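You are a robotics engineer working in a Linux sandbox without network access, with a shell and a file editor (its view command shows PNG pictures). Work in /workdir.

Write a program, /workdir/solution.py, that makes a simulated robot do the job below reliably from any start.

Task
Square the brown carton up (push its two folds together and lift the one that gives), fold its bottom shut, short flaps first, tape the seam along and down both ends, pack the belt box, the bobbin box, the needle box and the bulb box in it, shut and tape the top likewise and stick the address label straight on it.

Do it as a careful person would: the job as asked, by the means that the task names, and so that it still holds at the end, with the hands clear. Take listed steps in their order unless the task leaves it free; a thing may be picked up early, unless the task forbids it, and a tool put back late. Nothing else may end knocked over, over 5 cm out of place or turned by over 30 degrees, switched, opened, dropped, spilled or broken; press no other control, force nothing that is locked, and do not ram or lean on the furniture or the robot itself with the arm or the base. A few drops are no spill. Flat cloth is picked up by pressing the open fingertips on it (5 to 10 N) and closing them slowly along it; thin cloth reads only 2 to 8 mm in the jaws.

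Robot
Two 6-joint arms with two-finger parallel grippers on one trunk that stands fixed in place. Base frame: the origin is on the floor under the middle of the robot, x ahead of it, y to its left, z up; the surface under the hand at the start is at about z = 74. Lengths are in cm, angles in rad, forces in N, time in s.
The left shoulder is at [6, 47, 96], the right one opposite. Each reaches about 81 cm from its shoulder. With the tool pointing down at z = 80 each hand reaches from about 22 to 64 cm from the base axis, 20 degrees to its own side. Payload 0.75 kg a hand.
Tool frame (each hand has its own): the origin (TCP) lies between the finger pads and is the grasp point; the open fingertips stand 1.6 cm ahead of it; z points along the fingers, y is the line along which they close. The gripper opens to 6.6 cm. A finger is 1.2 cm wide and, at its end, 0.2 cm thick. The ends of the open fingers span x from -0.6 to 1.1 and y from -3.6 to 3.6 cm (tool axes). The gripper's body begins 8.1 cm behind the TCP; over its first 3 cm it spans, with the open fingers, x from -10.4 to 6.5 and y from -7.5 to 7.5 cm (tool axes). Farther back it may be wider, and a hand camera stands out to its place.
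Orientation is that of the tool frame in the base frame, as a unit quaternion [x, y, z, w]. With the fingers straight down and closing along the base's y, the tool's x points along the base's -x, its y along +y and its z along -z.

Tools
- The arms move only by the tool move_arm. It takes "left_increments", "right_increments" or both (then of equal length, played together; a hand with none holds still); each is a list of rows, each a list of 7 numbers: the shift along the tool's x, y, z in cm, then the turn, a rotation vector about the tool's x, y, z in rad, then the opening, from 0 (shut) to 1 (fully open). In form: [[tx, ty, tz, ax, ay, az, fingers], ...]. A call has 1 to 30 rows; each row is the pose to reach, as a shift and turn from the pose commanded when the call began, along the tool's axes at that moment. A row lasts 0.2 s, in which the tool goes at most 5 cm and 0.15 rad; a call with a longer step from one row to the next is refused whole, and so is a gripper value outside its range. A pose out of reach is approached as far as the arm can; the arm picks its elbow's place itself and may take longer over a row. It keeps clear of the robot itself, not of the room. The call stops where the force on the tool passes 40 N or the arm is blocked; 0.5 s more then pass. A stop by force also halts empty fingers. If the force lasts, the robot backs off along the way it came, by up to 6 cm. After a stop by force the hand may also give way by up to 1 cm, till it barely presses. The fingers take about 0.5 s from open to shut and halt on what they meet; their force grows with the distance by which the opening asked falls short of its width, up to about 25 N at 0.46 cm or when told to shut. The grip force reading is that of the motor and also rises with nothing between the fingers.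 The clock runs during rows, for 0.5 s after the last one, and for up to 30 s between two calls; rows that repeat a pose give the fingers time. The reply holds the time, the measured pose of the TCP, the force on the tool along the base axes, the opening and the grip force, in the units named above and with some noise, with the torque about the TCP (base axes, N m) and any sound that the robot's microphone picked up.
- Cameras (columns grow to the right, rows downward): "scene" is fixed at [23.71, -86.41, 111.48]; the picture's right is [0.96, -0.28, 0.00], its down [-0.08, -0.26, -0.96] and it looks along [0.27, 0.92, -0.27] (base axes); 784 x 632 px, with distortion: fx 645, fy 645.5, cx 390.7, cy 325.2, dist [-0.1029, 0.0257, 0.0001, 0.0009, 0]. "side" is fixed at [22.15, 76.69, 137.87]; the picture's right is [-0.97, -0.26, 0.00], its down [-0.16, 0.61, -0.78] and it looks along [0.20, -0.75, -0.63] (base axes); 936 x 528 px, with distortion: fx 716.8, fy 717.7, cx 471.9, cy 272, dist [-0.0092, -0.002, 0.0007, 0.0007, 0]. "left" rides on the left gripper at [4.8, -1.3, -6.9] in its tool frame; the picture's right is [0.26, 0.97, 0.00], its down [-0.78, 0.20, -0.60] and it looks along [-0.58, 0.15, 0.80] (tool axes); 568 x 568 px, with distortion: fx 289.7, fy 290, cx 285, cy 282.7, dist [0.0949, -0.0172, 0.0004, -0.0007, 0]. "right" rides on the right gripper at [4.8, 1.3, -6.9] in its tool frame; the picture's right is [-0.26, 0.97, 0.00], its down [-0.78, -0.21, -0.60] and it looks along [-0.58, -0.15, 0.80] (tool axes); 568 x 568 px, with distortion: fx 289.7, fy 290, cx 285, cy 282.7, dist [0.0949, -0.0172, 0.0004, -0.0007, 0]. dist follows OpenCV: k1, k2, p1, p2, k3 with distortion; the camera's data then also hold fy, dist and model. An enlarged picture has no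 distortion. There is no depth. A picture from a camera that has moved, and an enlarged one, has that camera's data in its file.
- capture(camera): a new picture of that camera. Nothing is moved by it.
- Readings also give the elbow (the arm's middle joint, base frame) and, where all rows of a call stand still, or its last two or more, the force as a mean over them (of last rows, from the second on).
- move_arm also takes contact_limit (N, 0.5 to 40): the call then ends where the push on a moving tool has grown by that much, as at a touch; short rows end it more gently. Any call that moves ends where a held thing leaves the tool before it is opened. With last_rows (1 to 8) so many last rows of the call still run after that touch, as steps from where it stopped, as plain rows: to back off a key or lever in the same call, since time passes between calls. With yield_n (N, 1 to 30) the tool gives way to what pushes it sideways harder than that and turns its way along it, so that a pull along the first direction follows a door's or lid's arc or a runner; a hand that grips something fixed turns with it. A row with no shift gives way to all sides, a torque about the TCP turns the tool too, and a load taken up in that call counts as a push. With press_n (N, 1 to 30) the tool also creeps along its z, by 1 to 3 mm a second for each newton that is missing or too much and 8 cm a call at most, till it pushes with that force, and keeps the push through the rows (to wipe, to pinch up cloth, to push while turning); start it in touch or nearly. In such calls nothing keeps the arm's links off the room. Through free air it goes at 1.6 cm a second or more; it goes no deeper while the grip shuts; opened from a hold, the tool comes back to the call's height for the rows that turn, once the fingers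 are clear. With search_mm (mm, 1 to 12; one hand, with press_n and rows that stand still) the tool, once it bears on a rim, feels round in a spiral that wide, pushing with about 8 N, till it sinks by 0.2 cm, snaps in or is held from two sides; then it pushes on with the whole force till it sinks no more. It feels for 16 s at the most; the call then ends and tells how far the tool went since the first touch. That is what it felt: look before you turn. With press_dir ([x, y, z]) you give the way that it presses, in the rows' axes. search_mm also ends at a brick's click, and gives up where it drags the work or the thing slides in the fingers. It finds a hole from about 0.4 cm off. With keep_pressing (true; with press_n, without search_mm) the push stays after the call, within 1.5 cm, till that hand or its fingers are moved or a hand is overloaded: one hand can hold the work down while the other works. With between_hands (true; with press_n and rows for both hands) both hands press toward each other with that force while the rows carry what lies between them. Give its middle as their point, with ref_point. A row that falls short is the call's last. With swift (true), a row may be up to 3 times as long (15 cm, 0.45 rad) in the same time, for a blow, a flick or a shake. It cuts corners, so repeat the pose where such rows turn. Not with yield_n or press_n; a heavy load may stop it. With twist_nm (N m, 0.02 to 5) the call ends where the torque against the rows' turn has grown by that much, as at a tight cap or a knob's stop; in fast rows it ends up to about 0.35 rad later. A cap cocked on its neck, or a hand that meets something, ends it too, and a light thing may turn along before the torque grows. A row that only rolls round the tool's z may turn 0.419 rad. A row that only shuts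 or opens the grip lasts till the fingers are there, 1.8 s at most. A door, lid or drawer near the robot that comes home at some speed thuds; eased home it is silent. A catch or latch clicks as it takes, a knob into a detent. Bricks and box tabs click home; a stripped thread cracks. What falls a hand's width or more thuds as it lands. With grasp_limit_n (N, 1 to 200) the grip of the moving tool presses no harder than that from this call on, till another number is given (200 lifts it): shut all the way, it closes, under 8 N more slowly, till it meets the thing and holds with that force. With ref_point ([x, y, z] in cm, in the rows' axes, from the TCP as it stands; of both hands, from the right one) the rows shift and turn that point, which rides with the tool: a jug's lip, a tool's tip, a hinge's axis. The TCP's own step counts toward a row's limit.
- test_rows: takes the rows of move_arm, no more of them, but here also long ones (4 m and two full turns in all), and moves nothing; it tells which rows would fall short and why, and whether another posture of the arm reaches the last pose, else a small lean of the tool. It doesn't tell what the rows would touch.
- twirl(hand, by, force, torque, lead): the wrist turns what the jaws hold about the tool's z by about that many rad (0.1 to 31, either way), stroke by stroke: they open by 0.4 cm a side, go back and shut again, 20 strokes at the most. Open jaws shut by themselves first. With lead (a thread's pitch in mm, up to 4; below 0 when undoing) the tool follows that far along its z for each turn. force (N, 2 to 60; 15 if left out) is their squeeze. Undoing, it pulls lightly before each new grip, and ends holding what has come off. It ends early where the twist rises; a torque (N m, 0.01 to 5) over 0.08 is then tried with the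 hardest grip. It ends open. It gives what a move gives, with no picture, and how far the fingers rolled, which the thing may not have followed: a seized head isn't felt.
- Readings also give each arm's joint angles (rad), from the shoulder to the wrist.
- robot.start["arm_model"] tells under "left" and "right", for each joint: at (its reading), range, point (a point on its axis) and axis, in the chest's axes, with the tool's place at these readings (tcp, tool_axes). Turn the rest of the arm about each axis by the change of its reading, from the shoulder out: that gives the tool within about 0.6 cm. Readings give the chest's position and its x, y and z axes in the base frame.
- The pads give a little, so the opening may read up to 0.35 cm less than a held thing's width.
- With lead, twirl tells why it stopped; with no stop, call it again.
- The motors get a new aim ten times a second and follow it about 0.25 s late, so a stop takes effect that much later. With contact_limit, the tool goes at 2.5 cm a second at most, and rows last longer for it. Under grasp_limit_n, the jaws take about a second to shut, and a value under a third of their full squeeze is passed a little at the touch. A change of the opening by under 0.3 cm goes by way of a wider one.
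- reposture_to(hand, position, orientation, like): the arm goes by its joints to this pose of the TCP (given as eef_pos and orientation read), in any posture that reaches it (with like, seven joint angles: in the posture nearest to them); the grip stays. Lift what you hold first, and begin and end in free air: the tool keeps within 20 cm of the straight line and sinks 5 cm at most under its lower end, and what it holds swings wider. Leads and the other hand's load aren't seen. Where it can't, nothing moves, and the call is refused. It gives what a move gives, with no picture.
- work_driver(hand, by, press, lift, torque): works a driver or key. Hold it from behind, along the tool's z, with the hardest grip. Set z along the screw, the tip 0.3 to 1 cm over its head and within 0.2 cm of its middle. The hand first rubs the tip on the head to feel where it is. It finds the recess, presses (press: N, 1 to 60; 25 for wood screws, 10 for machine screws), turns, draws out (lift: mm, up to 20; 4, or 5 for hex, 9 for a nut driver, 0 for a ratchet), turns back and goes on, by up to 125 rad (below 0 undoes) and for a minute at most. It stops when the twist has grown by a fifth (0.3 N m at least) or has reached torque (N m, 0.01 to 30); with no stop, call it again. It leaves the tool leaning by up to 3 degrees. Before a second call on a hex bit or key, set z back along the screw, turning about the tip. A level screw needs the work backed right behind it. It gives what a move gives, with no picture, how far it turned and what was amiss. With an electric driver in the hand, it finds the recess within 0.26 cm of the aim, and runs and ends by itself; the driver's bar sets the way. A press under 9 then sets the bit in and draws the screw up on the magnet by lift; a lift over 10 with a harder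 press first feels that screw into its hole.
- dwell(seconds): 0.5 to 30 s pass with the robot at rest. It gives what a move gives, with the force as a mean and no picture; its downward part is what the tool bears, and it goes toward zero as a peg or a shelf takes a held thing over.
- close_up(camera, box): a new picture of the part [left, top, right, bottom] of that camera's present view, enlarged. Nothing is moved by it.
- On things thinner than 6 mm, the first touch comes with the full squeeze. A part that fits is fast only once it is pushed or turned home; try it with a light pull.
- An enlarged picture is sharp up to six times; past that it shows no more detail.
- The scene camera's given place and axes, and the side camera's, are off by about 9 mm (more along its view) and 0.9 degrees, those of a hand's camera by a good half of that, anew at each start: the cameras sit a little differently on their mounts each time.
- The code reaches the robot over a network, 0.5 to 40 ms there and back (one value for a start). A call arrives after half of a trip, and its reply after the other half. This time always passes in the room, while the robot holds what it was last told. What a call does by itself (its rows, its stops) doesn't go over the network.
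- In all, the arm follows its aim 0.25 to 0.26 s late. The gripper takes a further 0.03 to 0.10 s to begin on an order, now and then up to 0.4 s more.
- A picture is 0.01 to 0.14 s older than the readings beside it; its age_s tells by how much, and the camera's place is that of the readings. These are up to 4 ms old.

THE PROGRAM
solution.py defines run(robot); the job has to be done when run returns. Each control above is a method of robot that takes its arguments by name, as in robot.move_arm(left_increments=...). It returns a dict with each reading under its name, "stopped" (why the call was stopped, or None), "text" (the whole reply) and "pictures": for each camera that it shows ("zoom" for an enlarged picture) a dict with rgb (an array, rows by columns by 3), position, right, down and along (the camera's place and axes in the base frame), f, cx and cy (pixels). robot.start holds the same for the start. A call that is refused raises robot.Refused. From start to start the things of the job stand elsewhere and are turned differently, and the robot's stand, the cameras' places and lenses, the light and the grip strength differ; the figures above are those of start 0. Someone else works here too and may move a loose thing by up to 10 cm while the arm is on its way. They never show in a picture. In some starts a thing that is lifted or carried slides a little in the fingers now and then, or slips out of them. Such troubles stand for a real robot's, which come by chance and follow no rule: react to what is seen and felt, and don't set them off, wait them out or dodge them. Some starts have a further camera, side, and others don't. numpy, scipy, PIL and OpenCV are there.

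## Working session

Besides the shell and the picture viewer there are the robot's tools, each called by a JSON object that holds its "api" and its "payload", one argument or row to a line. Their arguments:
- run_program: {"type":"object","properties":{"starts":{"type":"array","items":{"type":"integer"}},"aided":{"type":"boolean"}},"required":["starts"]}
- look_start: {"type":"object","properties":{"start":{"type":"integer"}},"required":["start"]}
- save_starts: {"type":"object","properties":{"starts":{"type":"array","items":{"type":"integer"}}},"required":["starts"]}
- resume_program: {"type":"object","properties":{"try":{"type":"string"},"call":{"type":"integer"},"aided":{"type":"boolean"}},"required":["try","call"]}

Start 0 reads:
t: 0.0
left_eef_pos: [36.5, 20.43, 103.47]
left_orientation: [0.002, 1.0, 0.007, -0.008]
left_contact_force: [0.7, 0.8, 0.4]
left_torque: [0.02, 0.06, 0.0]
left_finger_gap: 6.61
left_grip_force: 0.1
left_joint angles: [0.717, 0.168, 0.0, 1.44, 0.0, 1.555, 0.712]
left_elbow: [14.2, 39.81, 124.59]
right_eef_pos: [33.67, -10.38, 99.19]
right_orientation: [-0.003, 1.0, -0.009, -0.007]
right_contact_force: [0.3, 0.2, 0.6]
right_torque: [-0.01, 0.0, -0.01]
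right_finger_gap: 6.61
right_grip_force: 0.1
right_joint angles: [0.923, 0.372, 0.0, 1.286, 0.002, 1.506, 0.918]
right_elbow: [15.9, -33.91, 121.79]
chest position: [0.01, -0.01, 96.01]
chest axes: [[1.0, 0.0, 0.0], [0.0, 1.0, 0.0], [0.0, 0.0, 1.0]]
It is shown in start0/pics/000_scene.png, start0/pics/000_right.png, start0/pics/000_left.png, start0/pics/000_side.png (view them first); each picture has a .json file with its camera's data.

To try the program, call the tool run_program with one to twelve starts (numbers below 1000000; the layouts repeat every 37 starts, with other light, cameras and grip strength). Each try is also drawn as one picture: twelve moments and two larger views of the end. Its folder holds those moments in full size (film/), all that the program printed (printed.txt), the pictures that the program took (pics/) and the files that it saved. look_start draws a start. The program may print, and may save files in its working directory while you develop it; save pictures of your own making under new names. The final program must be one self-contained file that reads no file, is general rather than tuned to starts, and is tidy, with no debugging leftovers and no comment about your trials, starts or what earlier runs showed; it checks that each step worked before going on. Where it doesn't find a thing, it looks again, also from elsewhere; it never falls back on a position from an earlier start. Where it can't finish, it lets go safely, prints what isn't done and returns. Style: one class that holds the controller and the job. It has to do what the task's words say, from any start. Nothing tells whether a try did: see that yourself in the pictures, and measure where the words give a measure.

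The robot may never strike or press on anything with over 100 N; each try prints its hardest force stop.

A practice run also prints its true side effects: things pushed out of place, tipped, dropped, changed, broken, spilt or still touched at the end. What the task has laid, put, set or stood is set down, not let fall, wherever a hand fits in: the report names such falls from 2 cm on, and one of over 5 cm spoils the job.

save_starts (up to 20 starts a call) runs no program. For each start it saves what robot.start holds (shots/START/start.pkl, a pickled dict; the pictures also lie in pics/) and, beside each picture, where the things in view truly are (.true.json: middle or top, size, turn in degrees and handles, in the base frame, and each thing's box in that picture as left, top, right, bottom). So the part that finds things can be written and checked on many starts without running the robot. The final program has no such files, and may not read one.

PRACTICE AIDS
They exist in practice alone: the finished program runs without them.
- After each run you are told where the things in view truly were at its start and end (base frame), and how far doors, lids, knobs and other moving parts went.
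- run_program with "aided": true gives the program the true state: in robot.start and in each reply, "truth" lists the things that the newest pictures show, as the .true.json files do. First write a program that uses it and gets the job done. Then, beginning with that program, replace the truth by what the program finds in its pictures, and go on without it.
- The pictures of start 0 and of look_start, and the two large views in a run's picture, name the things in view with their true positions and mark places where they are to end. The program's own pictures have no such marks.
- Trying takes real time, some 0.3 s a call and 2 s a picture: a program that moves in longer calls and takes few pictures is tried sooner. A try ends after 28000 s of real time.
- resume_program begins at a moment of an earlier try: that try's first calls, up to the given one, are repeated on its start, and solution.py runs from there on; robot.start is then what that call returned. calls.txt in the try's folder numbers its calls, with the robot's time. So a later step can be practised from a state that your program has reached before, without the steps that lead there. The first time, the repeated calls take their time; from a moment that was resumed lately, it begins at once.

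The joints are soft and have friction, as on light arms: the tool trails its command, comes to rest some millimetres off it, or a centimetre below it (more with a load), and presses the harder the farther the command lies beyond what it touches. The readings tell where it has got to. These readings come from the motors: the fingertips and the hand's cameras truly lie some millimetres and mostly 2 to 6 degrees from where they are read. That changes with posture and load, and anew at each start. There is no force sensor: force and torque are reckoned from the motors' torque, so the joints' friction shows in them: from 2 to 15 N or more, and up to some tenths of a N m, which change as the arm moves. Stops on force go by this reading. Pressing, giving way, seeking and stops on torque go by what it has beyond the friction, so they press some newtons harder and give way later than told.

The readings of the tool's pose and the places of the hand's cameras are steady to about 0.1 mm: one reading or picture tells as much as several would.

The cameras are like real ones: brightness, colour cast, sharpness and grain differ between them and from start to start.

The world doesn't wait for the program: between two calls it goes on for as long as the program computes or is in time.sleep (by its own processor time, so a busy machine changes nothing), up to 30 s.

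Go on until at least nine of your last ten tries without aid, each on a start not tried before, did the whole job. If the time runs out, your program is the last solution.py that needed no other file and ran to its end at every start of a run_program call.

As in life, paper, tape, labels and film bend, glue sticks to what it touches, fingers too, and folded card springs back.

```bash
cd /workdir; ls -laR . | head -50; nproc; free -g; python3 -V
```

```text
.:
total 16
drwxr-xr-x  4 agent agent 4096 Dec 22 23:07 .
drwxr-xr-x 22 root  root  4096 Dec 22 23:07 ..
drwxr-xr-x  2 agent agent 4096 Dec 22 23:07 pics
drwxr-xr-x  3 agent agent 4096 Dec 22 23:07 start0

./pics:
total 8
drwxr-xr-x 2 agent agent 4096 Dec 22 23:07 .
drwxr-xr-x 4 agent agent 4096 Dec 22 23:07 ..

./start0:
total 12
drwxr-xr-x 3 agent agent 4096 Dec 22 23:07 .
drwxr-xr-x 4 agent agent 4096 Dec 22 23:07 ..
drwxr-xr-x 2 agent agent 4096 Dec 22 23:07 pics

./start0/pics:
total 2268
drwxr-xr-x 2 agent agent   4096 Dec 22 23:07 .
drwxr-xr-x 3 agent agent   4096 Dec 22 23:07 ..
-rw-r--r-- 1 agent agent    275 Jan  1  1970 000_left.json
-rw-r--r-- 1 agent agent 450857 Jan  1  1970 000_left.png
-rw-r--r-- 1 agent agent    274 Jan  1  1970 000_right.json
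-rw-r--r-- 1 agent agent 405331 Jan  1  1970 000_right.png
-rw-r--r-- 1 agent agent    275 Jan  1  1970 000_scene.json
-rw-r--r-- 1 agent agent 757569 Jan  1  1970 000_scene.png
-rw-r--r-- 1 agent agent    274 Jan  1  1970 000_side.json
-rw-r--r-- 1 agent agent 676800 Jan  1  1970 000_side.png
2
               total        used        free      shared  buff/cache   available
Mem:               3           0           3           0           0           3
Swap:              0           0           0
Python 3.13.15
```

View /workdir/start0/pics/000_scene.png

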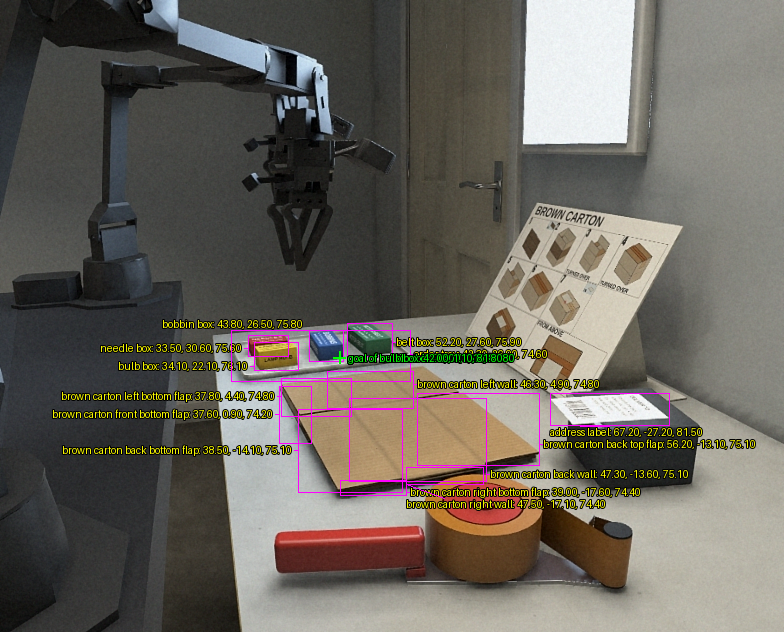

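View /workdir/start0/pics/000_side.png

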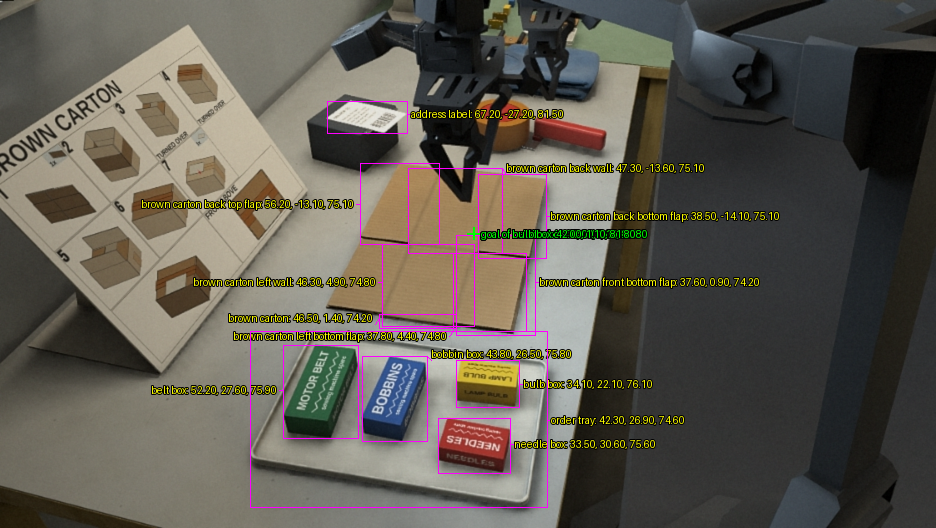

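View /workdir/start0/pics/000_left.png

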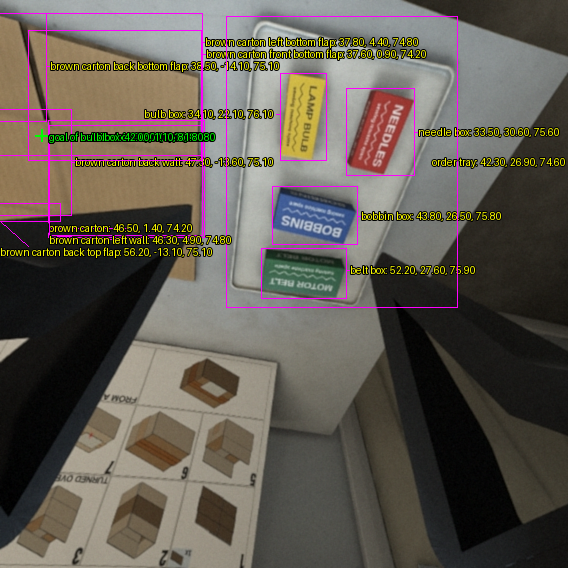

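View /workdir/start0/pics/000_right.png

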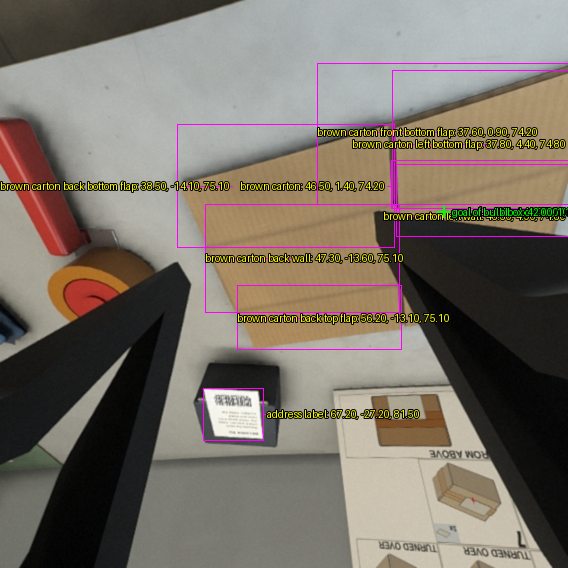

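{"api": "save_starts", "payload": {
  "starts": [0,1,2,3,4,5,6,7,8,9,10,11,12,13,14,15,16,17,18,19]
}}

```text
shots/0: start.pkl, pics/000_scene.true.json, pics/000_right.true.json, pics/000_left.true.json, pics/000_side.true.json
shots/1: start.pkl, pics/000_scene.true.json, pics/000_right.true.json, pics/000_left.true.json, pics/000_side.true.json
shots/2: start.pkl, pics/000_scene.true.json, pics/000_right.true.json, pics/000_left.true.json, pics/000_side.true.json
shots/3: start.pkl, pics/000_scene.true.json, pics/000_right.true.json, pics/000_left.true.json, pics/000_side.true.json
shots/4: start.pkl, pics/000_scene.true.json, pics/000_right.true.json, pics/000_left.true.json, pics/000_side.true.json
shots/5: start.pkl, pics/000_scene.true.json, pics/000_right.true.json, pics/000_left.true.json, pics/000_side.true.json
shots/6: start.pkl, pics/000_scene.true.json, pics/000_right.true.json, pics/000_left.true.json, pics/000_side.true.json
shots/7: start.pkl, pics/000_scene.true.json, pics/000_right.true.json, pics/000_left.true.json, pics/000_side.true.json
shots/8: start.pkl, pics/000_scene.true.json, pics/000_right.true.json, pics/000_left.true.json, pics/000_side.true.json
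shots/9: start.pkl, pics/000_scene.true.json, pics/000_right.true.json, pics/000_left.true.json, pics/000_side.true.json
shots/10: start.pkl, pics/000_scene.true.json, pics/000_right.true.json, pics/000_left.true.json, pics/000_side.true.json
shots/11: start.pkl, pics/000_scene.true.json, pics/000_right.true.json, pics/000_left.true.json, pics/000_side.true.json
shots/12: start.pkl, pics/000_scene.true.json, pics/000_right.true.json, pics/000_left.true.json, pics/000_side.true.json
shots/13: start.pkl, pics/000_scene.true.json, pics/000_right.true.json, pics/000_left.true.json, pics/000_side.true.json
shots/14: start.pkl, pics/000_scene.true.json, pics/000_right.true.json, pics/000_left.true.json, pics/000_side.true.json
shots/15: start.pkl, pics/000_scene.true.json, pics/000_right.true.json, pics/000_left.true.json, pics/000_side.true.json
shots/16: start.pkl, pics/000_scene.true.json, pics/000_right.true.json, pics/000_left.true.json, pics/000_side.true.json
shots/17: start.pkl, pics/000_scene.true.json, pics/000_right.true.json, pics/000_left.true.json, pics/000_side.true.json
shots/18: start.pkl, pics/000_scene.true.json, pics/000_right.true.json, pics/000_left.true.json, pics/000_side.true.json
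shots/19: start.pkl, pics/000_scene.true.json, pics/000_right.true.json, pics/000_left.true.json, pics/000_side.true.json
```

```bash
cd /workdir; cat start0/pics/*.json; ls -R shots | head -40
```

```text
{"position": [31.81, 19.14, 110.38], "right": [-0.2519, 0.9676, 0.0183], "down": [0.7852, 0.1933, 0.5883], "along": [0.5657, 0.1626, -0.8085], "f": 289.7, "cx": 285.0, "cy": 282.7, "fy": 290.0, "dist": [0.0949, -0.0172, 0.0004, -0.0007, 0], "model": "radial", "age_s": 0.038}{"position": [28.97, -8.98, 106.12], "right": [0.2512, 0.9678, -0.019], "down": [0.7843, -0.192, 0.5899], "along": [0.5673, -0.163, -0.8072], "f": 289.7, "cx": 285.0, "cy": 282.7, "fy": 290.0, "dist": [0.0949, -0.0172, 0.0004, -0.0007, 0], "model": "radial", "age_s": 0.022}{"position": [23.71, -86.41, 111.48], "right": [0.9587, -0.2845, 0.0], "down": [-0.0764, -0.2575, -0.9633], "along": [0.2741, 0.9234, -0.2686], "f": 645.0, "cx": 390.7, "cy": 325.2, "fy": 645.5, "dist": [-0.1029, 0.0257, 0.0001, 0.0009, 0], "model": "radial", "age_s": 0.109}{"position": [22.15, 76.69, 137.87], "right": [-0.9667, -0.256, 0.0], "down": [-0.1604, 0.6056, -0.7794], "along": [0.1996, -0.7535, -0.6265], "f": 716.8, "cx": 471.9, "cy": 272.0, "fy": 717.7, "dist": [-0.0092, -0.002, 0.0007, 0.0007, 0], "model": "radial", "age_s": 0.101}shots:
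0
1
10
11
12
13
14
15
16
17
18
19
2
3
4
5
6
7
8
9

shots/0:
pics
start.pkl

shots/0/pics:
000_left.json
000_left.png
000_left.true.json
000_right.json
000_right.png
000_right.true.json
000_scene.json
000_scene.png
000_scene.true.json
000_side.json
000_side.png
000_side.true.json
```

```bash
cd /workdir; cat shots/0/pics/000_side.true.json; echo; cat shots/0/pics/000_scene.true.json; echo; python3 -c "
import pickle
d=pickle.load(open('shots/0/start.pkl','rb'))
for k,v in d.items():
    if k=='pictures':
        for c,p in v.items(): print(c,{a:(b if a!='rgb' else b.shape) for a,b in p.items()})
    else: print(k,v)
"; pip list 2>/dev/null
```

```text
{"time_s": 0.0, "things": [{"name": "brown carton", "centre": [46.5, 1.4, 74.2], "size": [22.0, 10.1, 0.4], "yaw": -87.0, "tilt": 0, "foot_top_z": [74.0, 74.3], "box": [379, 314, 456, 328]}, {"name": "belt box", "centre": [52.2, 27.6, 75.9], "size": [11.0, 5.0, 3.0], "yaw": -84.0, "tilt": 0, "foot_top_z": [74.4, 77.4], "box": [283, 345, 358, 438]}, {"name": "brown carton inside", "top": [42.0, 1.1, 81.8], "size": [20.8, 13.8], "yaw": -87.0}, {"name": "bobbin box", "centre": [43.8, 26.5, 75.8], "size": [9.5, 4.5, 2.8], "yaw": -89.0, "tilt": 0, "foot_top_z": [74.4, 77.2], "box": [362, 356, 427, 441]}, {"name": "needle box", "centre": [33.5, 30.6, 75.6], "size": [7.0, 4.0, 2.4], "yaw": 2.0, "tilt": 0, "foot_top_z": [74.4, 76.8], "box": [438, 418, 510, 473]}, {"name": "bulb box", "centre": [34.1, 22.1, 76.1], "size": [6.8, 3.4, 3.4], "yaw": 7.0, "tilt": 0, "foot_top_z": [74.4, 77.8], "box": [456, 360, 519, 407]}, {"name": "address label", "centre": [67.2, -27.2, 81.5], "size": [7.6, 11.4, 0.0], "yaw": -101.0, "tilt": 0, "foot_top_z": [81.4, 81.6], "box": [327, 101, 407, 133]}, {"name": "brown carton back bottom flap", "centre":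 [38.5, -14.1, 75.1], "handles": [[35.7, -17.8, 75.1]], "moves": "turns", "axis": [0.06, -1.0, 0.0], "pivot": [42.3, -13.9, 75.1], "now": 0.0, "shut_open": [90.0, 0.0], "box": [478, 174, 546, 258]}, {"name": "brown carton right bottom flap", "centre": [39.0, -17.6, 74.4], "handles": [[35.9, -15.4, 74.4]], "moves": "turns", "axis": [-0.06, 1.0, -0.03], "pivot": [42.9, -17.4, 74.4], "now": -0.0, "shut_open": [90.0, 0.0]}, {"name": "brown carton back wall", "centre": [47.3, -13.6, 75.1], "moves": "turns", "axis": [-1.0, -0.06, 0.0], "pivot": [47.9, -24.6, 74.9], "now": 178.0, "shut_open": [90.0, 0.0], "box": [408, 168, 502, 253]}, {"name": "brown carton front bottom flap", "centre": [37.6, 0.9, 74.2], "handles": [[34.4, 4.2, 74.2]], "moves": "turns", "axis": [-0.06, 1.0, 0.0], "pivot": [41.4, 1.1, 74.2], "now": 0.0, "shut_open": [90.0, 0.0], "box": [456, 235, 535, 335]}, {"name": "brown carton right wall", "centre": [47.5, -17.1, 74.4], "moves": "turns", "axis": [-1.0, -0.06, 0.0], "pivot": [47.1, -9.6, 74.3], "now": 2.0, "shut_open": [90.0, 0.0]}, {"name": "brown carton left bottom flap", "centre": [37.8, 4.4, 74.8], "handles": [[35.0, 1.8, 74.9]], "moves": "turns", "axis": [0.06, -1.0, 0.03], "pivot": [41.6, 4.6, 74.8], "now": 0.0, "shut_open": [90.0, 0.0], "box": [453, 253, 526, 331]}, {"name": "order tray", "centre": [42.3, 26.9, 74.6], "size": [20.0, 30.0, 1.2], "yaw": -86.0, "tilt": 0, "foot_top_z": [74.0, 75.2], "box": [250, 331, 547, 507]}, {"name": "brown carton left wall", "centre": [46.3, 4.9, 74.8], "moves": "turns", "axis": [-1.0, -0.06, 0.0], "pivot": [46.7, -2.6, 74.9], "now": 2.0, "shut_open": [90.0, 0.0], "box": [382, 244, 474, 326]}, {"name": "brown carton back top flap", "centre": [56.2, -13.1, 75.1], "handles": [[59.2, -12.9, 75.1]], "moves": "turns", "axis":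 [-0.06, 1.0, 0.0], "pivot": [52.4, -13.3, 75.1], "now": 0.0, "shut_open": [90.0, 0.0], "box": [360, 163, 439, 244]}]}
{"time_s": 0.0, "things": [{"name": "brown carton", "centre": [46.5, 1.4, 74.2], "size": [22.0, 10.1, 0.4], "yaw": -87.0, "tilt": 0, "foot_top_z": [74.0, 74.3]}, {"name": "belt box", "centre": [52.2, 27.6, 75.9], "size": [11.0, 5.0, 3.0], "yaw": -84.0, "tilt": 0, "foot_top_z": [74.4, 77.4], "box": [347, 323, 392, 356]}, {"name": "brown carton inside", "top": [42.0, 1.1, 81.8], "size": [20.8, 13.8], "yaw": -87.0}, {"name": "bobbin box", "centre": [43.8, 26.5, 75.8], "size": [9.5, 4.5, 2.8], "yaw": -89.0, "tilt": 0, "foot_top_z": [74.4, 77.2], "box": [309, 330, 343, 361]}, {"name": "needle box", "centre": [33.5, 30.6, 75.6], "size": [7.0, 4.0, 2.4], "yaw": 2.0, "tilt": 0, "foot_top_z": [74.4, 76.8], "box": [248, 335, 288, 356]}, {"name": "bulb box", "centre": [34.1, 22.1, 76.1], "size": [6.8, 3.4, 3.4], "yaw": 7.0, "tilt": 0, "foot_top_z": [74.4, 77.8], "box": [254, 342, 298, 370]}, {"name": "address label", "centre": [67.2, -27.2, 81.5], "size": [7.6, 11.4, 0.0], "yaw": -101.0, "tilt": 0, "foot_top_z": [81.4, 81.6], "box": [550, 393, 669, 425]}, {"name": "brown carton back bottom flap", "centre": [38.5, -14.1, 75.1], "handles": [[35.7, -17.8, 75.1]], "moves": "turns", "axis": [0.06, -1.0, 0.0], "pivot": [42.3, -13.9, 75.1], "now": 0.0, "shut_open": [90.0, 0.0], "box": [298, 409, 402, 492]}, {"name": "brown carton right bottom flap", "centre": [39.0, -17.6, 74.4], "handles": [[35.9, -15.4, 74.4]], "moves": "turns", "axis": [-0.06, 1.0, -0.03], "pivot": [42.9, -17.4, 74.4], "now": -0.0, "shut_open": [90.0, 0.0], "box": [340, 480, 406, 495]}, {"name": "brown carton back wall", "centre": [47.3, -13.6, 75.1], "moves": "turns", "axis": [-1.0, -0.06, 0.0], "pivot":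 [47.9, -24.6, 74.9], "now": 178.0, "shut_open": [90.0, 0.0], "box": [349, 398, 486, 481]}, {"name": "brown carton front bottom flap", "centre": [37.6, 0.9, 74.2], "handles": [[34.4, 4.2, 74.2]], "moves": "turns", "axis": [-0.06, 1.0, 0.0], "pivot": [41.4, 1.1, 74.2], "now": 0.0, "shut_open": [90.0, 0.0], "box": [279, 386, 311, 443]}, {"name": "brown carton right wall", "centre": [47.5, -17.1, 74.4], "moves": "turns", "axis": [-1.0, -0.06, 0.0], "pivot": [47.1, -9.6, 74.3], "now": 2.0, "shut_open": [90.0, 0.0], "box": [406, 467, 483, 484]}, {"name": "brown carton left bottom flap", "centre": [37.8, 4.4, 74.8], "handles": [[35.0, 1.8, 74.9]], "moves": "turns", "axis": [0.06, -1.0, 0.03], "pivot": [41.6, 4.6, 74.8], "now": 0.0, "shut_open": [90.0, 0.0], "box": [281, 378, 351, 416]}, {"name": "order tray", "centre": [42.3, 26.9, 74.6], "size": [20.0, 30.0, 1.2], "yaw": -86.0, "tilt": 0, "foot_top_z": [74.0, 75.2], "box": [231, 330, 410, 381]}, {"name": "brown carton left wall", "centre": [46.3, 4.9, 74.8], "moves": "turns", "axis": [-1.0, -0.06, 0.0], "pivot": [46.7, -2.6, 74.9], "now": 2.0, "shut_open": [90.0, 0.0], "box": [327, 371, 413, 408]}, {"name": "brown carton back top flap", "centre": [56.2, -13.1, 75.1], "handles": [[59.2, -12.9, 75.1]], "moves": "turns", "axis": [-0.06, 1.0, 0.0], "pivot": [52.4, -13.3, 75.1], "now": 0.0, "shut_open": [90.0, 0.0], "box": [417, 393, 539, 465]}]}
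stopped None
text t: 0.0
left_eef_pos: [36.5, 20.43, 103.47]
left_orientation: [0.002, 1.0, 0.007, -0.008]
left_contact_force: [0.7, 0.8, 0.4]
left_torque: [0.02, 0.06, 0.0]
left_finger_gap: 6.61
left_grip_force: 0.1
left_joint angles: [0.717, 0.168, 0.0, 1.44, 0.0, 1.555, 0.712]
left_elbow: [14.2, 39.81, 124.59]
right_eef_pos: [33.67, -10.38, 99.19]
right_orientation: [-0.003, 1.0, -0.009, -0.007]
right_contact_force: [0.3, 0.2, 0.6]
right_torque: [-0.01, 0.0, -0.01]
right_finger_gap: 6.61
right_grip_force: 0.1
right_joint angles: [0.923, 0.372, 0.0, 1.286, 0.002, 1.506, 0.918]
right_elbow: [15.9, -33.91, 121.79]
chest position: [0.01, -0.01, 96.01]
chest axes: [[1.0, 0.0, 0.0], [0.0, 1.0, 0.0], [0.0, 0.0, 1.0]]
t 0.0
left_eef_pos [36.5, 20.43, 103.47]
left_orientation [0.002, 1.0, 0.007, -0.008]
left_contact_force [0.7, 0.8, 0.4]
left_torque [0.02, 0.06, 0.0]
left_finger_gap 6.61
left_grip_force 0.1
left_joint angles [0.717, 0.168, 0.0, 1.44, 0.0, 1.555, 0.712]
left_elbow [14.2, 39.81, 124.59]
right_eef_pos [33.67, -10.38, 99.19]
right_orientation [-0.003, 1.0, -0.009, -0.007]
right_contact_force [0.3, 0.2, 0.6]
right_torque [-0.01, 0.0, -0.01]
right_finger_gap 6.61
right_grip_force 0.1
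right_joint angles [0.923, 0.372, 0.0, 1.286, 0.002, 1.506, 0.918]
right_elbow [15.9, -33.91, 121.79]
chest position [0.01, -0.01, 96.01]
chest axes [[1.0, 0.0, 0.0], [0.0, 1.0, 0.0], [0.0, 0.0, 1.0]]
scene {'position': array([ 23.71, -86.41, 111.48]), 'right': array([ 0.9587, -0.2845,  0.    ]), 'down': array([-0.0764, -0.2575, -0.9633]), 'along': array([ 0.2741,  0.9234, -0.2686]), 'f': 645.0, 'cx': 390.7, 'cy': 325.2, 'fy': 645.5, 'dist': array([-1.029e-01,  2.570e-02,  1.000e-04,  9.000e-04,  0.000e+00]), 'model': 'radial', 'age_s': 0.109, 'rgb': (632, 784, 3)}
right {'position': array([ 28.97,  -8.98, 106.12]), 'right': array([ 0.2512,  0.9678, -0.019 ]), 'down': array([ 0.7843, -0.192 ,  0.5899]), 'along': array([ 0.5673, -0.163 , -0.8072]), 'f': 289.7, 'cx': 285.0, 'cy': 282.7, 'fy': 290.0, 'dist': array([ 0.0949, -0.0172,  0.0004, -0.0007,  0.    ]), 'model': 'radial', 'age_s': 0.022, 'rgb': (568, 568, 3)}
left {'position': array([ 31.81,  19.14, 110.38]), 'right': array([-0.2519,  0.9676,  0.0183]), 'down': array([0.7852, 0.1933, 0.5883]), 'along': array([ 0.5657,  0.1626, -0.8085]), 'f': 289.7, 'cx': 285.0, 'cy': 282.7, 'fy': 290.0, 'dist': array([ 0.0949, -0.0172,  0.0004, -0.0007,  0.    ]), 'model': 'radial', 'age_s': 0.038, 'rgb': (568, 568, 3)}
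side {'position': array([ 22.15,  76.69, 137.87]), 'right': array([-0.9667, -0.256 ,  0.    ]), 'down': array([-0.1604,  0.6056, -0.7794]), 'along': array([ 0.1996, -0.7535, -0.6265]), 'f': 716.8, 'cx': 471.9, 'cy': 272.0, 'fy': 717.7, 'dist': array([-0.0092, -0.002 ,  0.0007,  0.0007,  0.    ]), 'model': 'radial', 'age_s': 0.101, 'rgb': (528, 936, 3)}
arm_model {'left': {'at': [0.71716, 0.16842, 0.0, 1.44025, -0.00052, 1.55456, 0.71227], 'range': [[-3.05433, 3.05433], [-1.81514, 1.22173], [0.0, 0.0], [0.03491, 3.10669], [-3.05433, 3.05433], [-1.8326, 2.19911], [-3.05433, 3.05433]], 'point': [[6.0, 47.0, -4.8], [6.0, 47.0, 0.0], [6.0, 47.0, 0.0], [14.21, 39.84, 28.58], [29.28, 26.7, 27.82], [36.81, 20.13, 27.44], [36.64, 20.29, 16.97]], 'axis': [[0.0, 0.0, -1.0], [0.6572, 0.7537, 0.0], [0.0, 0.0, 0.0], [0.6572, 0.7537, 0.0], [-0.7531, 0.6568, 0.0378], [0.6572, 0.7537, 0.0005], [0.016, -0.0146, 0.9998]], 'slides': [False, False, False, False, False, False, False], 'tcp': [36.5, 20.43, 7.47], 'tool_axes': [[-0.9999, 0.0039, 0.0153], [0.0042, 0.9999, 0.0146], [-0.0152, 0.0146, -0.9998]]}, 'right': {'at': [0.92363, 0.3721, 0.0, 1.28596, 0.0014, 1.5057, 0.91769], 'range': [[-3.05433, 3.05433], [-1.81514, 1.22173], [0.0, 0.0], [0.03491, 3.10669], [-3.05433, 3.05433], [-1.8326, 2.19911], [-3.05433, 3.05433]], 'point': [[6.0, -47.0, -4.81], [6.0, -47.0, 0.0], [6.0, -47.0, 0.0], [15.92, -33.87, 25.78], [27.93, -17.98, 24.04], [33.94, -10.03, 23.16], [33.79, -10.21, 12.69]], 'axis': [[0.0, 0.0, 1.0], [-0.7978, 0.6029, 0.0], [0.0, 0.0, 0.0], [-0.7978, 0.6029, 0.0], [0.6006, 0.7948, -0.0872], [-0.7977, 0.603, 0.0014], [-0.0145, -0.0168, -0.9998]], 'slides': [False, False, False, False, False, False, False], 'tcp': [33.66, -10.37, 3.19], 'tool_axes': [[-0.9999, -0.0049, 0.0137], [-0.0051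, 0.9998, -0.0168], [-0.0137, -0.0168, -0.9998]]}}
```

{"api": "save_starts", "payload": {
  "starts": [20,21,22,23,24,25,26,27,28,29,30,31,32,33,34,35,36,37,38,39]
}}

```text
shots/20: start.pkl, pics/000_scene.true.json, pics/000_right.true.json, pics/000_left.true.json, pics/000_side.true.json
shots/21: start.pkl, pics/000_scene.true.json, pics/000_right.true.json, pics/000_left.true.json, pics/000_side.true.json
shots/22: start.pkl, pics/000_scene.true.json, pics/000_right.true.json, pics/000_left.true.json, pics/000_side.true.json
shots/23: start.pkl, pics/000_scene.true.json, pics/000_right.true.json, pics/000_left.true.json, pics/000_side.true.json
shots/24: start.pkl, pics/000_scene.true.json, pics/000_right.true.json, pics/000_left.true.json, pics/000_side.true.json
shots/25: start.pkl, pics/000_scene.true.json, pics/000_right.true.json, pics/000_left.true.json, pics/000_side.true.json
shots/26: start.pkl, pics/000_scene.true.json, pics/000_right.true.json, pics/000_left.true.json, pics/000_side.true.json
shots/27: start.pkl, pics/000_scene.true.json, pics/000_right.true.json, pics/000_left.true.json, pics/000_side.true.json
shots/28: start.pkl, pics/000_scene.true.json, pics/000_right.true.json, pics/000_left.true.json, pics/000_side.true.json
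shots/29: start.pkl, pics/000_scene.true.json, pics/000_right.true.json, pics/000_left.true.json, pics/000_side.true.json
shots/30: start.pkl, pics/000_scene.true.json, pics/000_right.true.json, pics/000_left.true.json, pics/000_side.true.json
shots/31: start.pkl, pics/000_scene.true.json, pics/000_right.true.json, pics/000_left.true.json, pics/000_side.true.json
shots/32: start.pkl, pics/000_scene.true.json, pics/000_right.true.json, pics/000_left.true.json, pics/000_side.true.json
shots/33: start.pkl, pics/000_scene.true.json, pics/000_right.true.json, pics/000_left.true.json, pics/000_side.true.json
shots/34: start.pkl, pics/000_scene.true.json, pics/000_right.true.json, pics/000_left.true.json, pics/000_side.true.json
shots/35: start.pkl, pics/000_scene.true.json, pics/000_right.true.json, pics/000_left.true.json, pics/000_side.true.json
shots/36: start.pkl, pics/000_scene.true.json, pics/000_right.true.json, pics/000_left.true.json, pics/000_side.true.json
shots/37: start.pkl, pics/000_scene.true.json, pics/000_right.true.json, pics/000_left.true.json, pics/000_side.true.json
shots/38: start.pkl, pics/000_scene.true.json, pics/000_right.true.json, pics/000_left.true.json, pics/000_side.true.json
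shots/39: start.pkl, pics/000_scene.true.json, pics/000_right.true.json, pics/000_left.true.json, pics/000_side.true.json
```

```bash
cd /workdir; cat > summ.py <<'E'
import json,glob,pickle,sys,os
for s in range(40):
    if not os.path.exists(f'shots/{s}'): continue
    T={}
    for f in glob.glob(f'shots/{s}/pics/*.true.json'):
        for t in json.load(open(f))['things']: T[t['name']]=t
    d=pickle.load(open(f'shots/{s}/start.pkl','rb'))
    print('==',s,list(d['pictures']),d['left_eef_pos'],d['right_eef_pos'], d['chest position'], d['pictures']['scene']['position'], d['pictures'].get('side',{}).get('position'))
    for n in sorted(T):
        t=T[n]
        if 'flap' in n : continue
        print('   ',n,t.get('centre',t.get('top')),t.get('size'),t.get('yaw'),t.get('pivot',''),t.get('now',''))
E
python3 summ.py | head -150
```

```text
== 0 ['scene', 'right', 'left', 'side'] [36.5, 20.43, 103.47] [33.67, -10.38, 99.19] [0.01, -0.01, 96.01] [ 23.71 -86.41 111.48] [ 22.15  76.69 137.87]
    address label [67.2, -27.2, 81.5] [7.6, 11.4, 0.0] -101.0  
    belt box [52.2, 27.6, 75.9] [11.0, 5.0, 3.0] -84.0  
    bobbin box [43.8, 26.5, 75.8] [9.5, 4.5, 2.8] -89.0  
    brown carton [46.5, 1.4, 74.2] [22.0, 10.1, 0.4] -87.0  
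    brown carton back wall [47.3, -13.6, 75.1] None None [47.9, -24.6, 74.9] 178.0
    brown carton inside [42.0, 1.1, 81.8] [20.8, 13.8] -87.0  
    brown carton left wall [46.3, 4.9, 74.8] None None [46.7, -2.6, 74.9] 2.0
    brown carton right wall [47.5, -17.1, 74.4] None None [47.1, -9.6, 74.3] 2.0
    bulb box [34.1, 22.1, 76.1] [6.8, 3.4, 3.4] 7.0  
    needle box [33.5, 30.6, 75.6] [7.0, 4.0, 2.4] 2.0  
    order tray [42.3, 26.9, 74.6] [20.0, 30.0, 1.2] -86.0  
== 1 ['scene', 'right', 'left', 'side'] [26.04, 12.84, 107.05] [33.35, -11.53, 103.43] [0.01, 0.01, 96.0] [  4.18 114.39 120.99] [ 29.99  67.24 149.29]
    address label [68.3, -31.3, 81.5] [7.6, 11.4, 0.0] -83.0  
    belt box [50.6, 22.9, 75.9] [11.0, 5.0, 3.0] -88.0  
    bobbin box [42.1, 22.4, 75.8] [9.5, 4.5, 2.8] -93.0  
    brown carton [43.5, -1.1, 74.2] [22.0, 10.1, 0.4] -92.0  
    brown carton back wall [42.9, -16.0, 75.1] None None [42.4, -27.0, 74.9] 178.0
    brown carton inside [39.1, -0.9, 81.8] [20.8, 13.8] -92.0  
    brown carton left wall [43.7, 2.5, 74.8] None None [43.3, -5.0, 74.9] 2.0
    bulb box [32.1, 18.7, 76.1] [6.8, 3.4, 3.4] 3.0  
    needle box [32.2, 27.2, 75.6] [7.0, 4.0, 2.4] -2.0  
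    order tray [40.6, 22.9, 74.6] [20.0, 30.0, 1.2] -90.0  
== 2 ['scene', 'right', 'left', 'side'] [33.13, 12.19, 104.2] [31.04, -16.93, 104.99] [-0.0, -0.0, 95.98] [  5.29 -89.64 116.48] [  -5.64 -132.56  193.42]
    address label [67.3, -37.2, 81.5] [7.6, 11.4, 0.0] -77.0  
    belt box [51.7, 20.0, 75.9] [11.0, 5.0, 3.0] -77.0  
    bobbin box [43.5, 18.0, 75.8] [9.5, 4.5, 2.8] -82.0  
    brown carton [45.4, -12.1, 74.2] [22.0, 10.1, 0.4] -90.0  
    brown carton back wall [45.3, -27.1, 75.1] None None [45.2, -38.1, 74.9] 178.0
    brown carton inside [40.9, -12.1, 81.8] [20.8, 13.8] -90.0  
    brown carton left wall [45.4, -8.6, 74.8] None None [45.3, -16.1, 74.9] 2.0
    brown carton right wall [45.2, -30.7, 74.4] None None [45.3, -23.1, 74.3] 2.0
    bulb box [34.3, 12.4, 76.1] [6.8, 3.4, 3.4] 14.0  
    needle box [32.8, 20.8, 75.6] [7.0, 4.0, 2.4] 9.0  
    order tray [41.9, 18.2, 74.6] [20.0, 30.0, 1.2] -79.0  
== 3 ['scene', 'right', 'left', 'side'] [41.93, 33.37, 107.52] [34.66, -5.92, 97.75] [-0.01, -0.02, 95.99] [ -2.78 114.8  121.9 ] [ 73.93 -48.2  155.12]
    address label [71.2, -20.6, 81.5] [7.6, 11.4, 0.0] -88.0  
    belt box [59.5, 30.8, 75.9] [11.0, 5.0, 3.0] -90.0  
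    bobbin box [51.0, 30.7, 75.8] [9.5, 4.5, 2.8] -95.0  
    brown carton [49.9, 3.3, 74.2] [22.0, 10.1, 0.4] -92.0  
    brown carton back wall [49.5, -11.6, 75.1] None None [49.1, -22.6, 74.9] 178.0
    brown carton inside [45.4, 3.5, 81.8] [20.8, 13.8] -92.0  
    brown carton left wall [50.0, 6.8, 74.8] None None [49.8, -0.6, 74.9] 2.0
    brown carton right wall [49.4, -15.2, 74.4] None None [49.6, -7.7, 74.3] 2.0
    bulb box [40.8, 27.3, 76.1] [6.8, 3.4, 3.4] 1.0  
    needle box [41.2, 35.8, 75.6] [7.0, 4.0, 2.4] -4.0  
== 4 ['scene', 'right', 'left', 'side'] [32.48, 13.94, 105.6] [31.57, -15.84, 103.32] [-0.02, 0.01, 95.99] [ -0.8  108.53 111.8 ] [ 27.82  61.02 149.16]
    address label [69.3, -35.8, 81.5] [7.6, 11.4, 0.0] -99.0  
    belt box [54.3, 18.9, 75.9] [11.0, 5.0, 3.0] -79.0  
    bobbin box [46.0, 17.1, 75.8] [9.5, 4.5, 2.8] -84.0  
    brown carton [44.6, -8.4, 74.2] [22.0, 10.1, 0.4] -91.0  
    brown carton back wall [44.3, -23.4, 75.1] None None [44.0, -34.4, 74.9] 178.0
    brown carton inside [40.2, -8.3, 81.8] [20.8, 13.8] -91.0  
    brown carton left wall [44.7, -4.9, 74.8] None None [44.5, -12.4, 74.9] 2.0
    bulb box [36.7, 11.8, 76.1] [6.8, 3.4, 3.4] 12.0  
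    needle box [35.3, 20.2, 75.6] [7.0, 4.0, 2.4] 7.0  
    order tray [44.4, 17.3, 74.6] [20.0, 30.0, 1.2] -81.0  
== 5 ['scene', 'right', 'left', 'side'] [36.84, 19.75, 99.48] [28.51, -4.06, 106.89] [-0.0, -0.0, 96.01] [ 22.3  -86.36 104.11] [ 17.01  71.65 139.7 ]
    address label [61.9, -27.4, 81.5] [7.6, 11.4, 0.0] -90.0  
    belt box [49.3, 24.7, 75.9] [11.0, 5.0, 3.0] -89.0  
    bobbin box [40.8, 24.3, 75.8] [9.5, 4.5, 2.8] -94.0  
    brown carton [40.1, 0.1, 74.2] [22.0, 10.1, 0.4] -79.0  
    brown carton back wall [43.1, -14.6, 75.1] None None [45.3, -25.4, 74.9] 178.0
    brown carton inside [35.8, -0.8, 81.8] [20.8, 13.8] -79.0  
    brown carton left wall [39.4, 3.5, 74.8] None None [40.9, -3.8, 74.9] 2.0
    bulb box [30.8, 20.6, 76.1] [6.8, 3.4, 3.4] 2.0  
    needle box [30.9, 29.1, 75.6] [7.0, 4.0, 2.4] -3.0  
    order tray [39.3, 24.8, 74.6] [20.0, 30.0, 1.2] -91.0  
== 6 ['scene', 'right', 'left', 'side'] [40.98, 31.68, 101.49] [28.32, -5.23, 106.46] [-0.01, -0.01, 95.97] [  8.83 -73.86 119.33] [ 82.4   63.7  151.51]
    address label [66.7, -21.8, 81.5] [7.6, 11.4, 0.0] -110.0  
    belt box [52.8, 33.0, 75.9] [11.0, 5.0, 3.0] -95.0  
    bobbin box [44.3, 33.5, 75.8] [9.5, 4.5, 2.8] -100.0  
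    brown carton [43.2, 4.2, 74.2] [22.0, 10.1, 0.4] -81.0  
    brown carton back wall [45.5, -10.6, 75.1] None None [47.2, -21.4, 74.9] 178.0
    brown carton inside [38.8, 3.6, 81.8] [20.8, 13.8] -81.0  
    brown carton left wall [42.7, 7.7, 74.8] None None [43.8, 0.3, 74.9] 2.0
    brown carton right wall [46.0, -14.1, 74.4] None None [44.9, -6.6, 74.3] 2.0
    bulb box [33.9, 30.9, 76.1] [6.8, 3.4, 3.4] -4.0  
    needle box [34.9, 39.3, 75.6] [7.0, 4.0, 2.4] -9.0  
    order tray [42.8, 34.2, 74.6] [20.0, 30.0, 1.2] -97.0  
== 7 ['scene', 'right', 'left', 'side'] [26.95, 10.6, 106.16] [31.9, -15.07, 101.81] [-0.0, -0.01, 95.99] [-20.68  51.49 114.94] [ 27.07  56.71 151.47]
    address label [67.2, -35.8, 81.5] [7.6, 11.4, 0.0] -83.0  
    belt box [53.8, 17.5, 75.9] [11.0, 5.0, 3.0] -87.0  
    bobbin box [45.3, 16.8, 75.8] [9.5, 4.5, 2.8] -92.0  
    brown carton [43.9, -7.6, 74.2] [22.0, 10.1, 0.4] -75.0  
    brown carton back wall [47.7, -22.1, 75.1] None None [50.4, -32.7, 74.9] 178.0
    brown carton inside [39.6, -8.7, 81.8] [20.8, 13.8] -75.0  
    brown carton left wall [43.0, -4.2, 74.8] None None [44.9, -11.4, 74.9] 2.0
    bulb box [35.4, 12.8, 76.1] [6.8, 3.4, 3.4] 4.0  
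    needle box [35.2, 21.3, 75.6] [7.0, 4.0, 2.4] -1.0  
== 8 ['scene', 'right', 'left', 'side'] [35.86, 21.53, 102.94] [27.98, -6.89, 104.62] [-0.0, 0.02, 96.01] [ 13.12 -78.33 124.13] [ 35.85  74.69 144.62]
    address label [66.7, -27.9, 81.5] [7.6, 11.4, 0.0] -87.0  
    belt box [51.8, 25.6, 75.9] [11.0, 5.0, 3.0] -96.0  
    bobbin box [43.3, 26.2, 75.8] [9.5, 4.5, 2.8] -101.0  
    brown carton [41.4, -3.0, 74.2] [22.0, 10.1, 0.4] -90.0  
    brown carton back wall [41.4, -18.0, 75.1] None None [41.4, -29.0, 74.9] 178.0
    brown carton inside [36.9, -3.0, 81.8] [20.8, 13.8] -90.0  
    brown carton left wall [41.4, 0.5, 74.8] None None [41.4, -7.0, 74.9] 2.0
    brown carton right wall [41.4, -21.5, 74.4] None None [41.4, -14.0, 74.3] 2.0
    bulb box [32.9, 23.8, 76.1] [6.8, 3.4, 3.4] -5.0  
    needle box [34.0, 32.2, 75.6] [7.0, 4.0, 2.4] -10.0  
    order tray [41.9, 26.9, 74.6] [20.0, 30.0, 1.2] -98.0  
== 9 ['scene', 'right', 'left', 'side'] [27.18, 9.9, 105.96] [36.55, -20.13, 101.71] [-0.02, 0.0, 96.0] [ 23.37 -88.67 124.84] [ 22.42  45.2  156.7 ]
    address label [65.0, -36.5, 81.5] [7.6, 11.4, 0.0] -82.0  
    belt box [54.9, 14.5, 75.9] [11.0, 5.0, 3.0] -88.0  
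    bobbin box [46.4, 14.0, 75.8] [9.5, 4.5, 2.8] -93.0  
    brown carton [44.4, -8.7, 74.2] [22.0, 10.1, 0.4] -84.0  
    brown carton back wall [45.9, -23.6, 75.1] None None [47.1, -34.5, 74.9] 178.0
    brown carton inside [39.9, -9.1, 81.8] [20.8, 13.8] -84.0  
    brown carton left wall [44.0, -5.2, 74.8] None None [44.8, -12.6, 74.9] 2.0
    brown carton right wall [46.3, -27.1, 74.4] None None [45.5, -19.6, 74.3] 2.0
    bulb box [36.4, 10.2, 76.1] [6.8, 3.4, 3.4] 3.0  
    needle box [36.4, 18.7, 75.6] [7.0, 4.0, 2.4] -2.0  
== 10 ['scene', 'right', 'left', 'side'] [32.91, 12.96, 105.37] [33.8, -10.15, 103.12] [-0.0, -0.01, 96.01] [ 31.51  82.93 124.16] [ 29.92 -76.71 141.32]
    address label [66.8, -30.6, 81.5] [7.6, 11.4, 0.0] -87.0  
    belt box [53.2, 26.0, 75.9] [11.0, 5.0, 3.0] -77.0  
    bobbin box [44.9, 23.9, 75.8] [9.5, 4.5, 2.8] -82.0  
    brown carton [41.4, -8.0, 74.2] [22.0, 10.1, 0.4] -90.0  
    brown carton back wall [41.4, -23.0, 75.1] None None [41.4, -34.0, 74.9] 178.0
    brown carton inside [36.9, -8.0, 81.8] [20.8, 13.8] -90.0  
    brown carton left wall [41.4, -4.5, 74.8] None None [41.4, -12.0, 74.9] 2.0
    brown carton right wall [41.4, -26.5, 74.4] None None [41.4, -19.0, 74.3] 2.0
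    bulb box [35.8, 18.3, 76.1] [6.8, 3.4, 3.4] 14.0  
    needle box [34.2, 26.7, 75.6] [7.0, 4.0, 2.4] 9.0  
== 11 ['scene', 'right', 'left', 'side'] [42.9, 34.89, 101.3] [28.54, -3.9, 107.54] [0.01, 0.0, 96.0] [ 20.08 121.24 121.4 ] [ 22.93 -61.29 151.61]
    address label [64.3, -25.8, 81.5] [7.6, 11.4, 0.0] -98.0  
    belt box [51.8, 25.0, 75.9] [11.0, 5.0, 3.0] -94.0  
    bobbin box [43.3, 25.4, 75.8] [9.5, 4.5, 2.8] -99.0  
    brown carton [43.6, 0.7, 74.2] [22.0, 10.1, 0.4] -90.0  
    brown carton back wall [43.6, -14.3, 75.1] None None [43.6, -25.3, 74.9] 178.0
    brown carton inside [39.2, 0.7, 81.8] [20.8, 13.8] -90.0  
    brown carton left wall [43.6, 4.2, 74.8] None None [43.6, -3.3, 74.9] 2.0
    brown carton right wall [43.6, -17.8, 74.4] None None [43.6, -10.3, 74.3] 2.0
    bulb box [32.9, 22.7, 76.1] [6.8, 3.4, 3.4] -3.0  
    needle box [33.8, 31.2, 75.6] [7.0, 4.0, 2.4] -8.0  
    order tray [41.8, 26.1, 74.6] [20.0, 30.0, 1.2] -96.0  
== 12 ['scene', 'right', 'left', 'side'] [40.14, 27.32, 103.03] [28.51, -4.06, 106.65] [-0.01, -0.01, 96.0] [   8.59 -103.43  139.17] [ -0.17  98.97 162.05]
    address label [64.3, -21.2, 81.5] [7.6, 11.4, 0.0] -85.0  
    belt box [51.8, 31.7, 75.9] [11.0, 5.0, 3.0] -87.0  
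    bobbin box [43.4, 31.0, 75.8] [9.5, 4.5, 2.8] -92.0  
    brown carton [42.7, 3.0, 74.2] [22.0, 10.1, 0.4] -92.0  
    brown carton back wall [42.1, -12.0, 75.1] None None [41.7, -23.0, 74.9] 178.0
    brown carton inside [38.2, 3.2, 81.8] [20.8, 13.8] -92.0  
    brown carton left wall [42.8, 6.5, 74.8] None None [42.5, -1.0, 74.9] 2.0
    brown carton right wall [42.0, -15.5, 74.4] None None [42.3, -8.0, 74.3] 2.0
    bulb box [33.5, 27.0, 76.1] [6.8, 3.4, 3.4] 4.0  
    needle box [33.2, 35.5, 75.6] [7.0, 4.0, 2.4] -1.0  
    order tray [41.9, 31.5, 74.6] [20.0, 30.0, 1.2] -89.0  
== 13 ['scene', 'right', 'left', 'side'] [33.29, 25.34, 107.85] [35.03, -2.67, 99.23] [0.01, 0.0, 96.0] [  8.3   81.17 114.57] [-15.35 130.21 176.4 ]
    address label [64.1, -25.7, 81.5] [7.6, 11.4, 0.0] -83.0  Traceback (most recent call last):
  File "/workdir/summ.py", line 12, in <module>
    print('   ',n,t.get('centre',t.get('top')),t.get('size'),t.get('yaw'),t.get('pivot',''),t.get('now',''))
    ~~~~~^^^^^^^^^^^^^^^^^^^^^^^^^^^^^^^^^^^^^^^^^^^^^^^^^^^^^^^^^^^^^^^^^^^^^^^^^^^^^^^^^^^^^^^^^^^^^^^^^^^
BrokenPipeError: [Errno 32] Broken pipe
```

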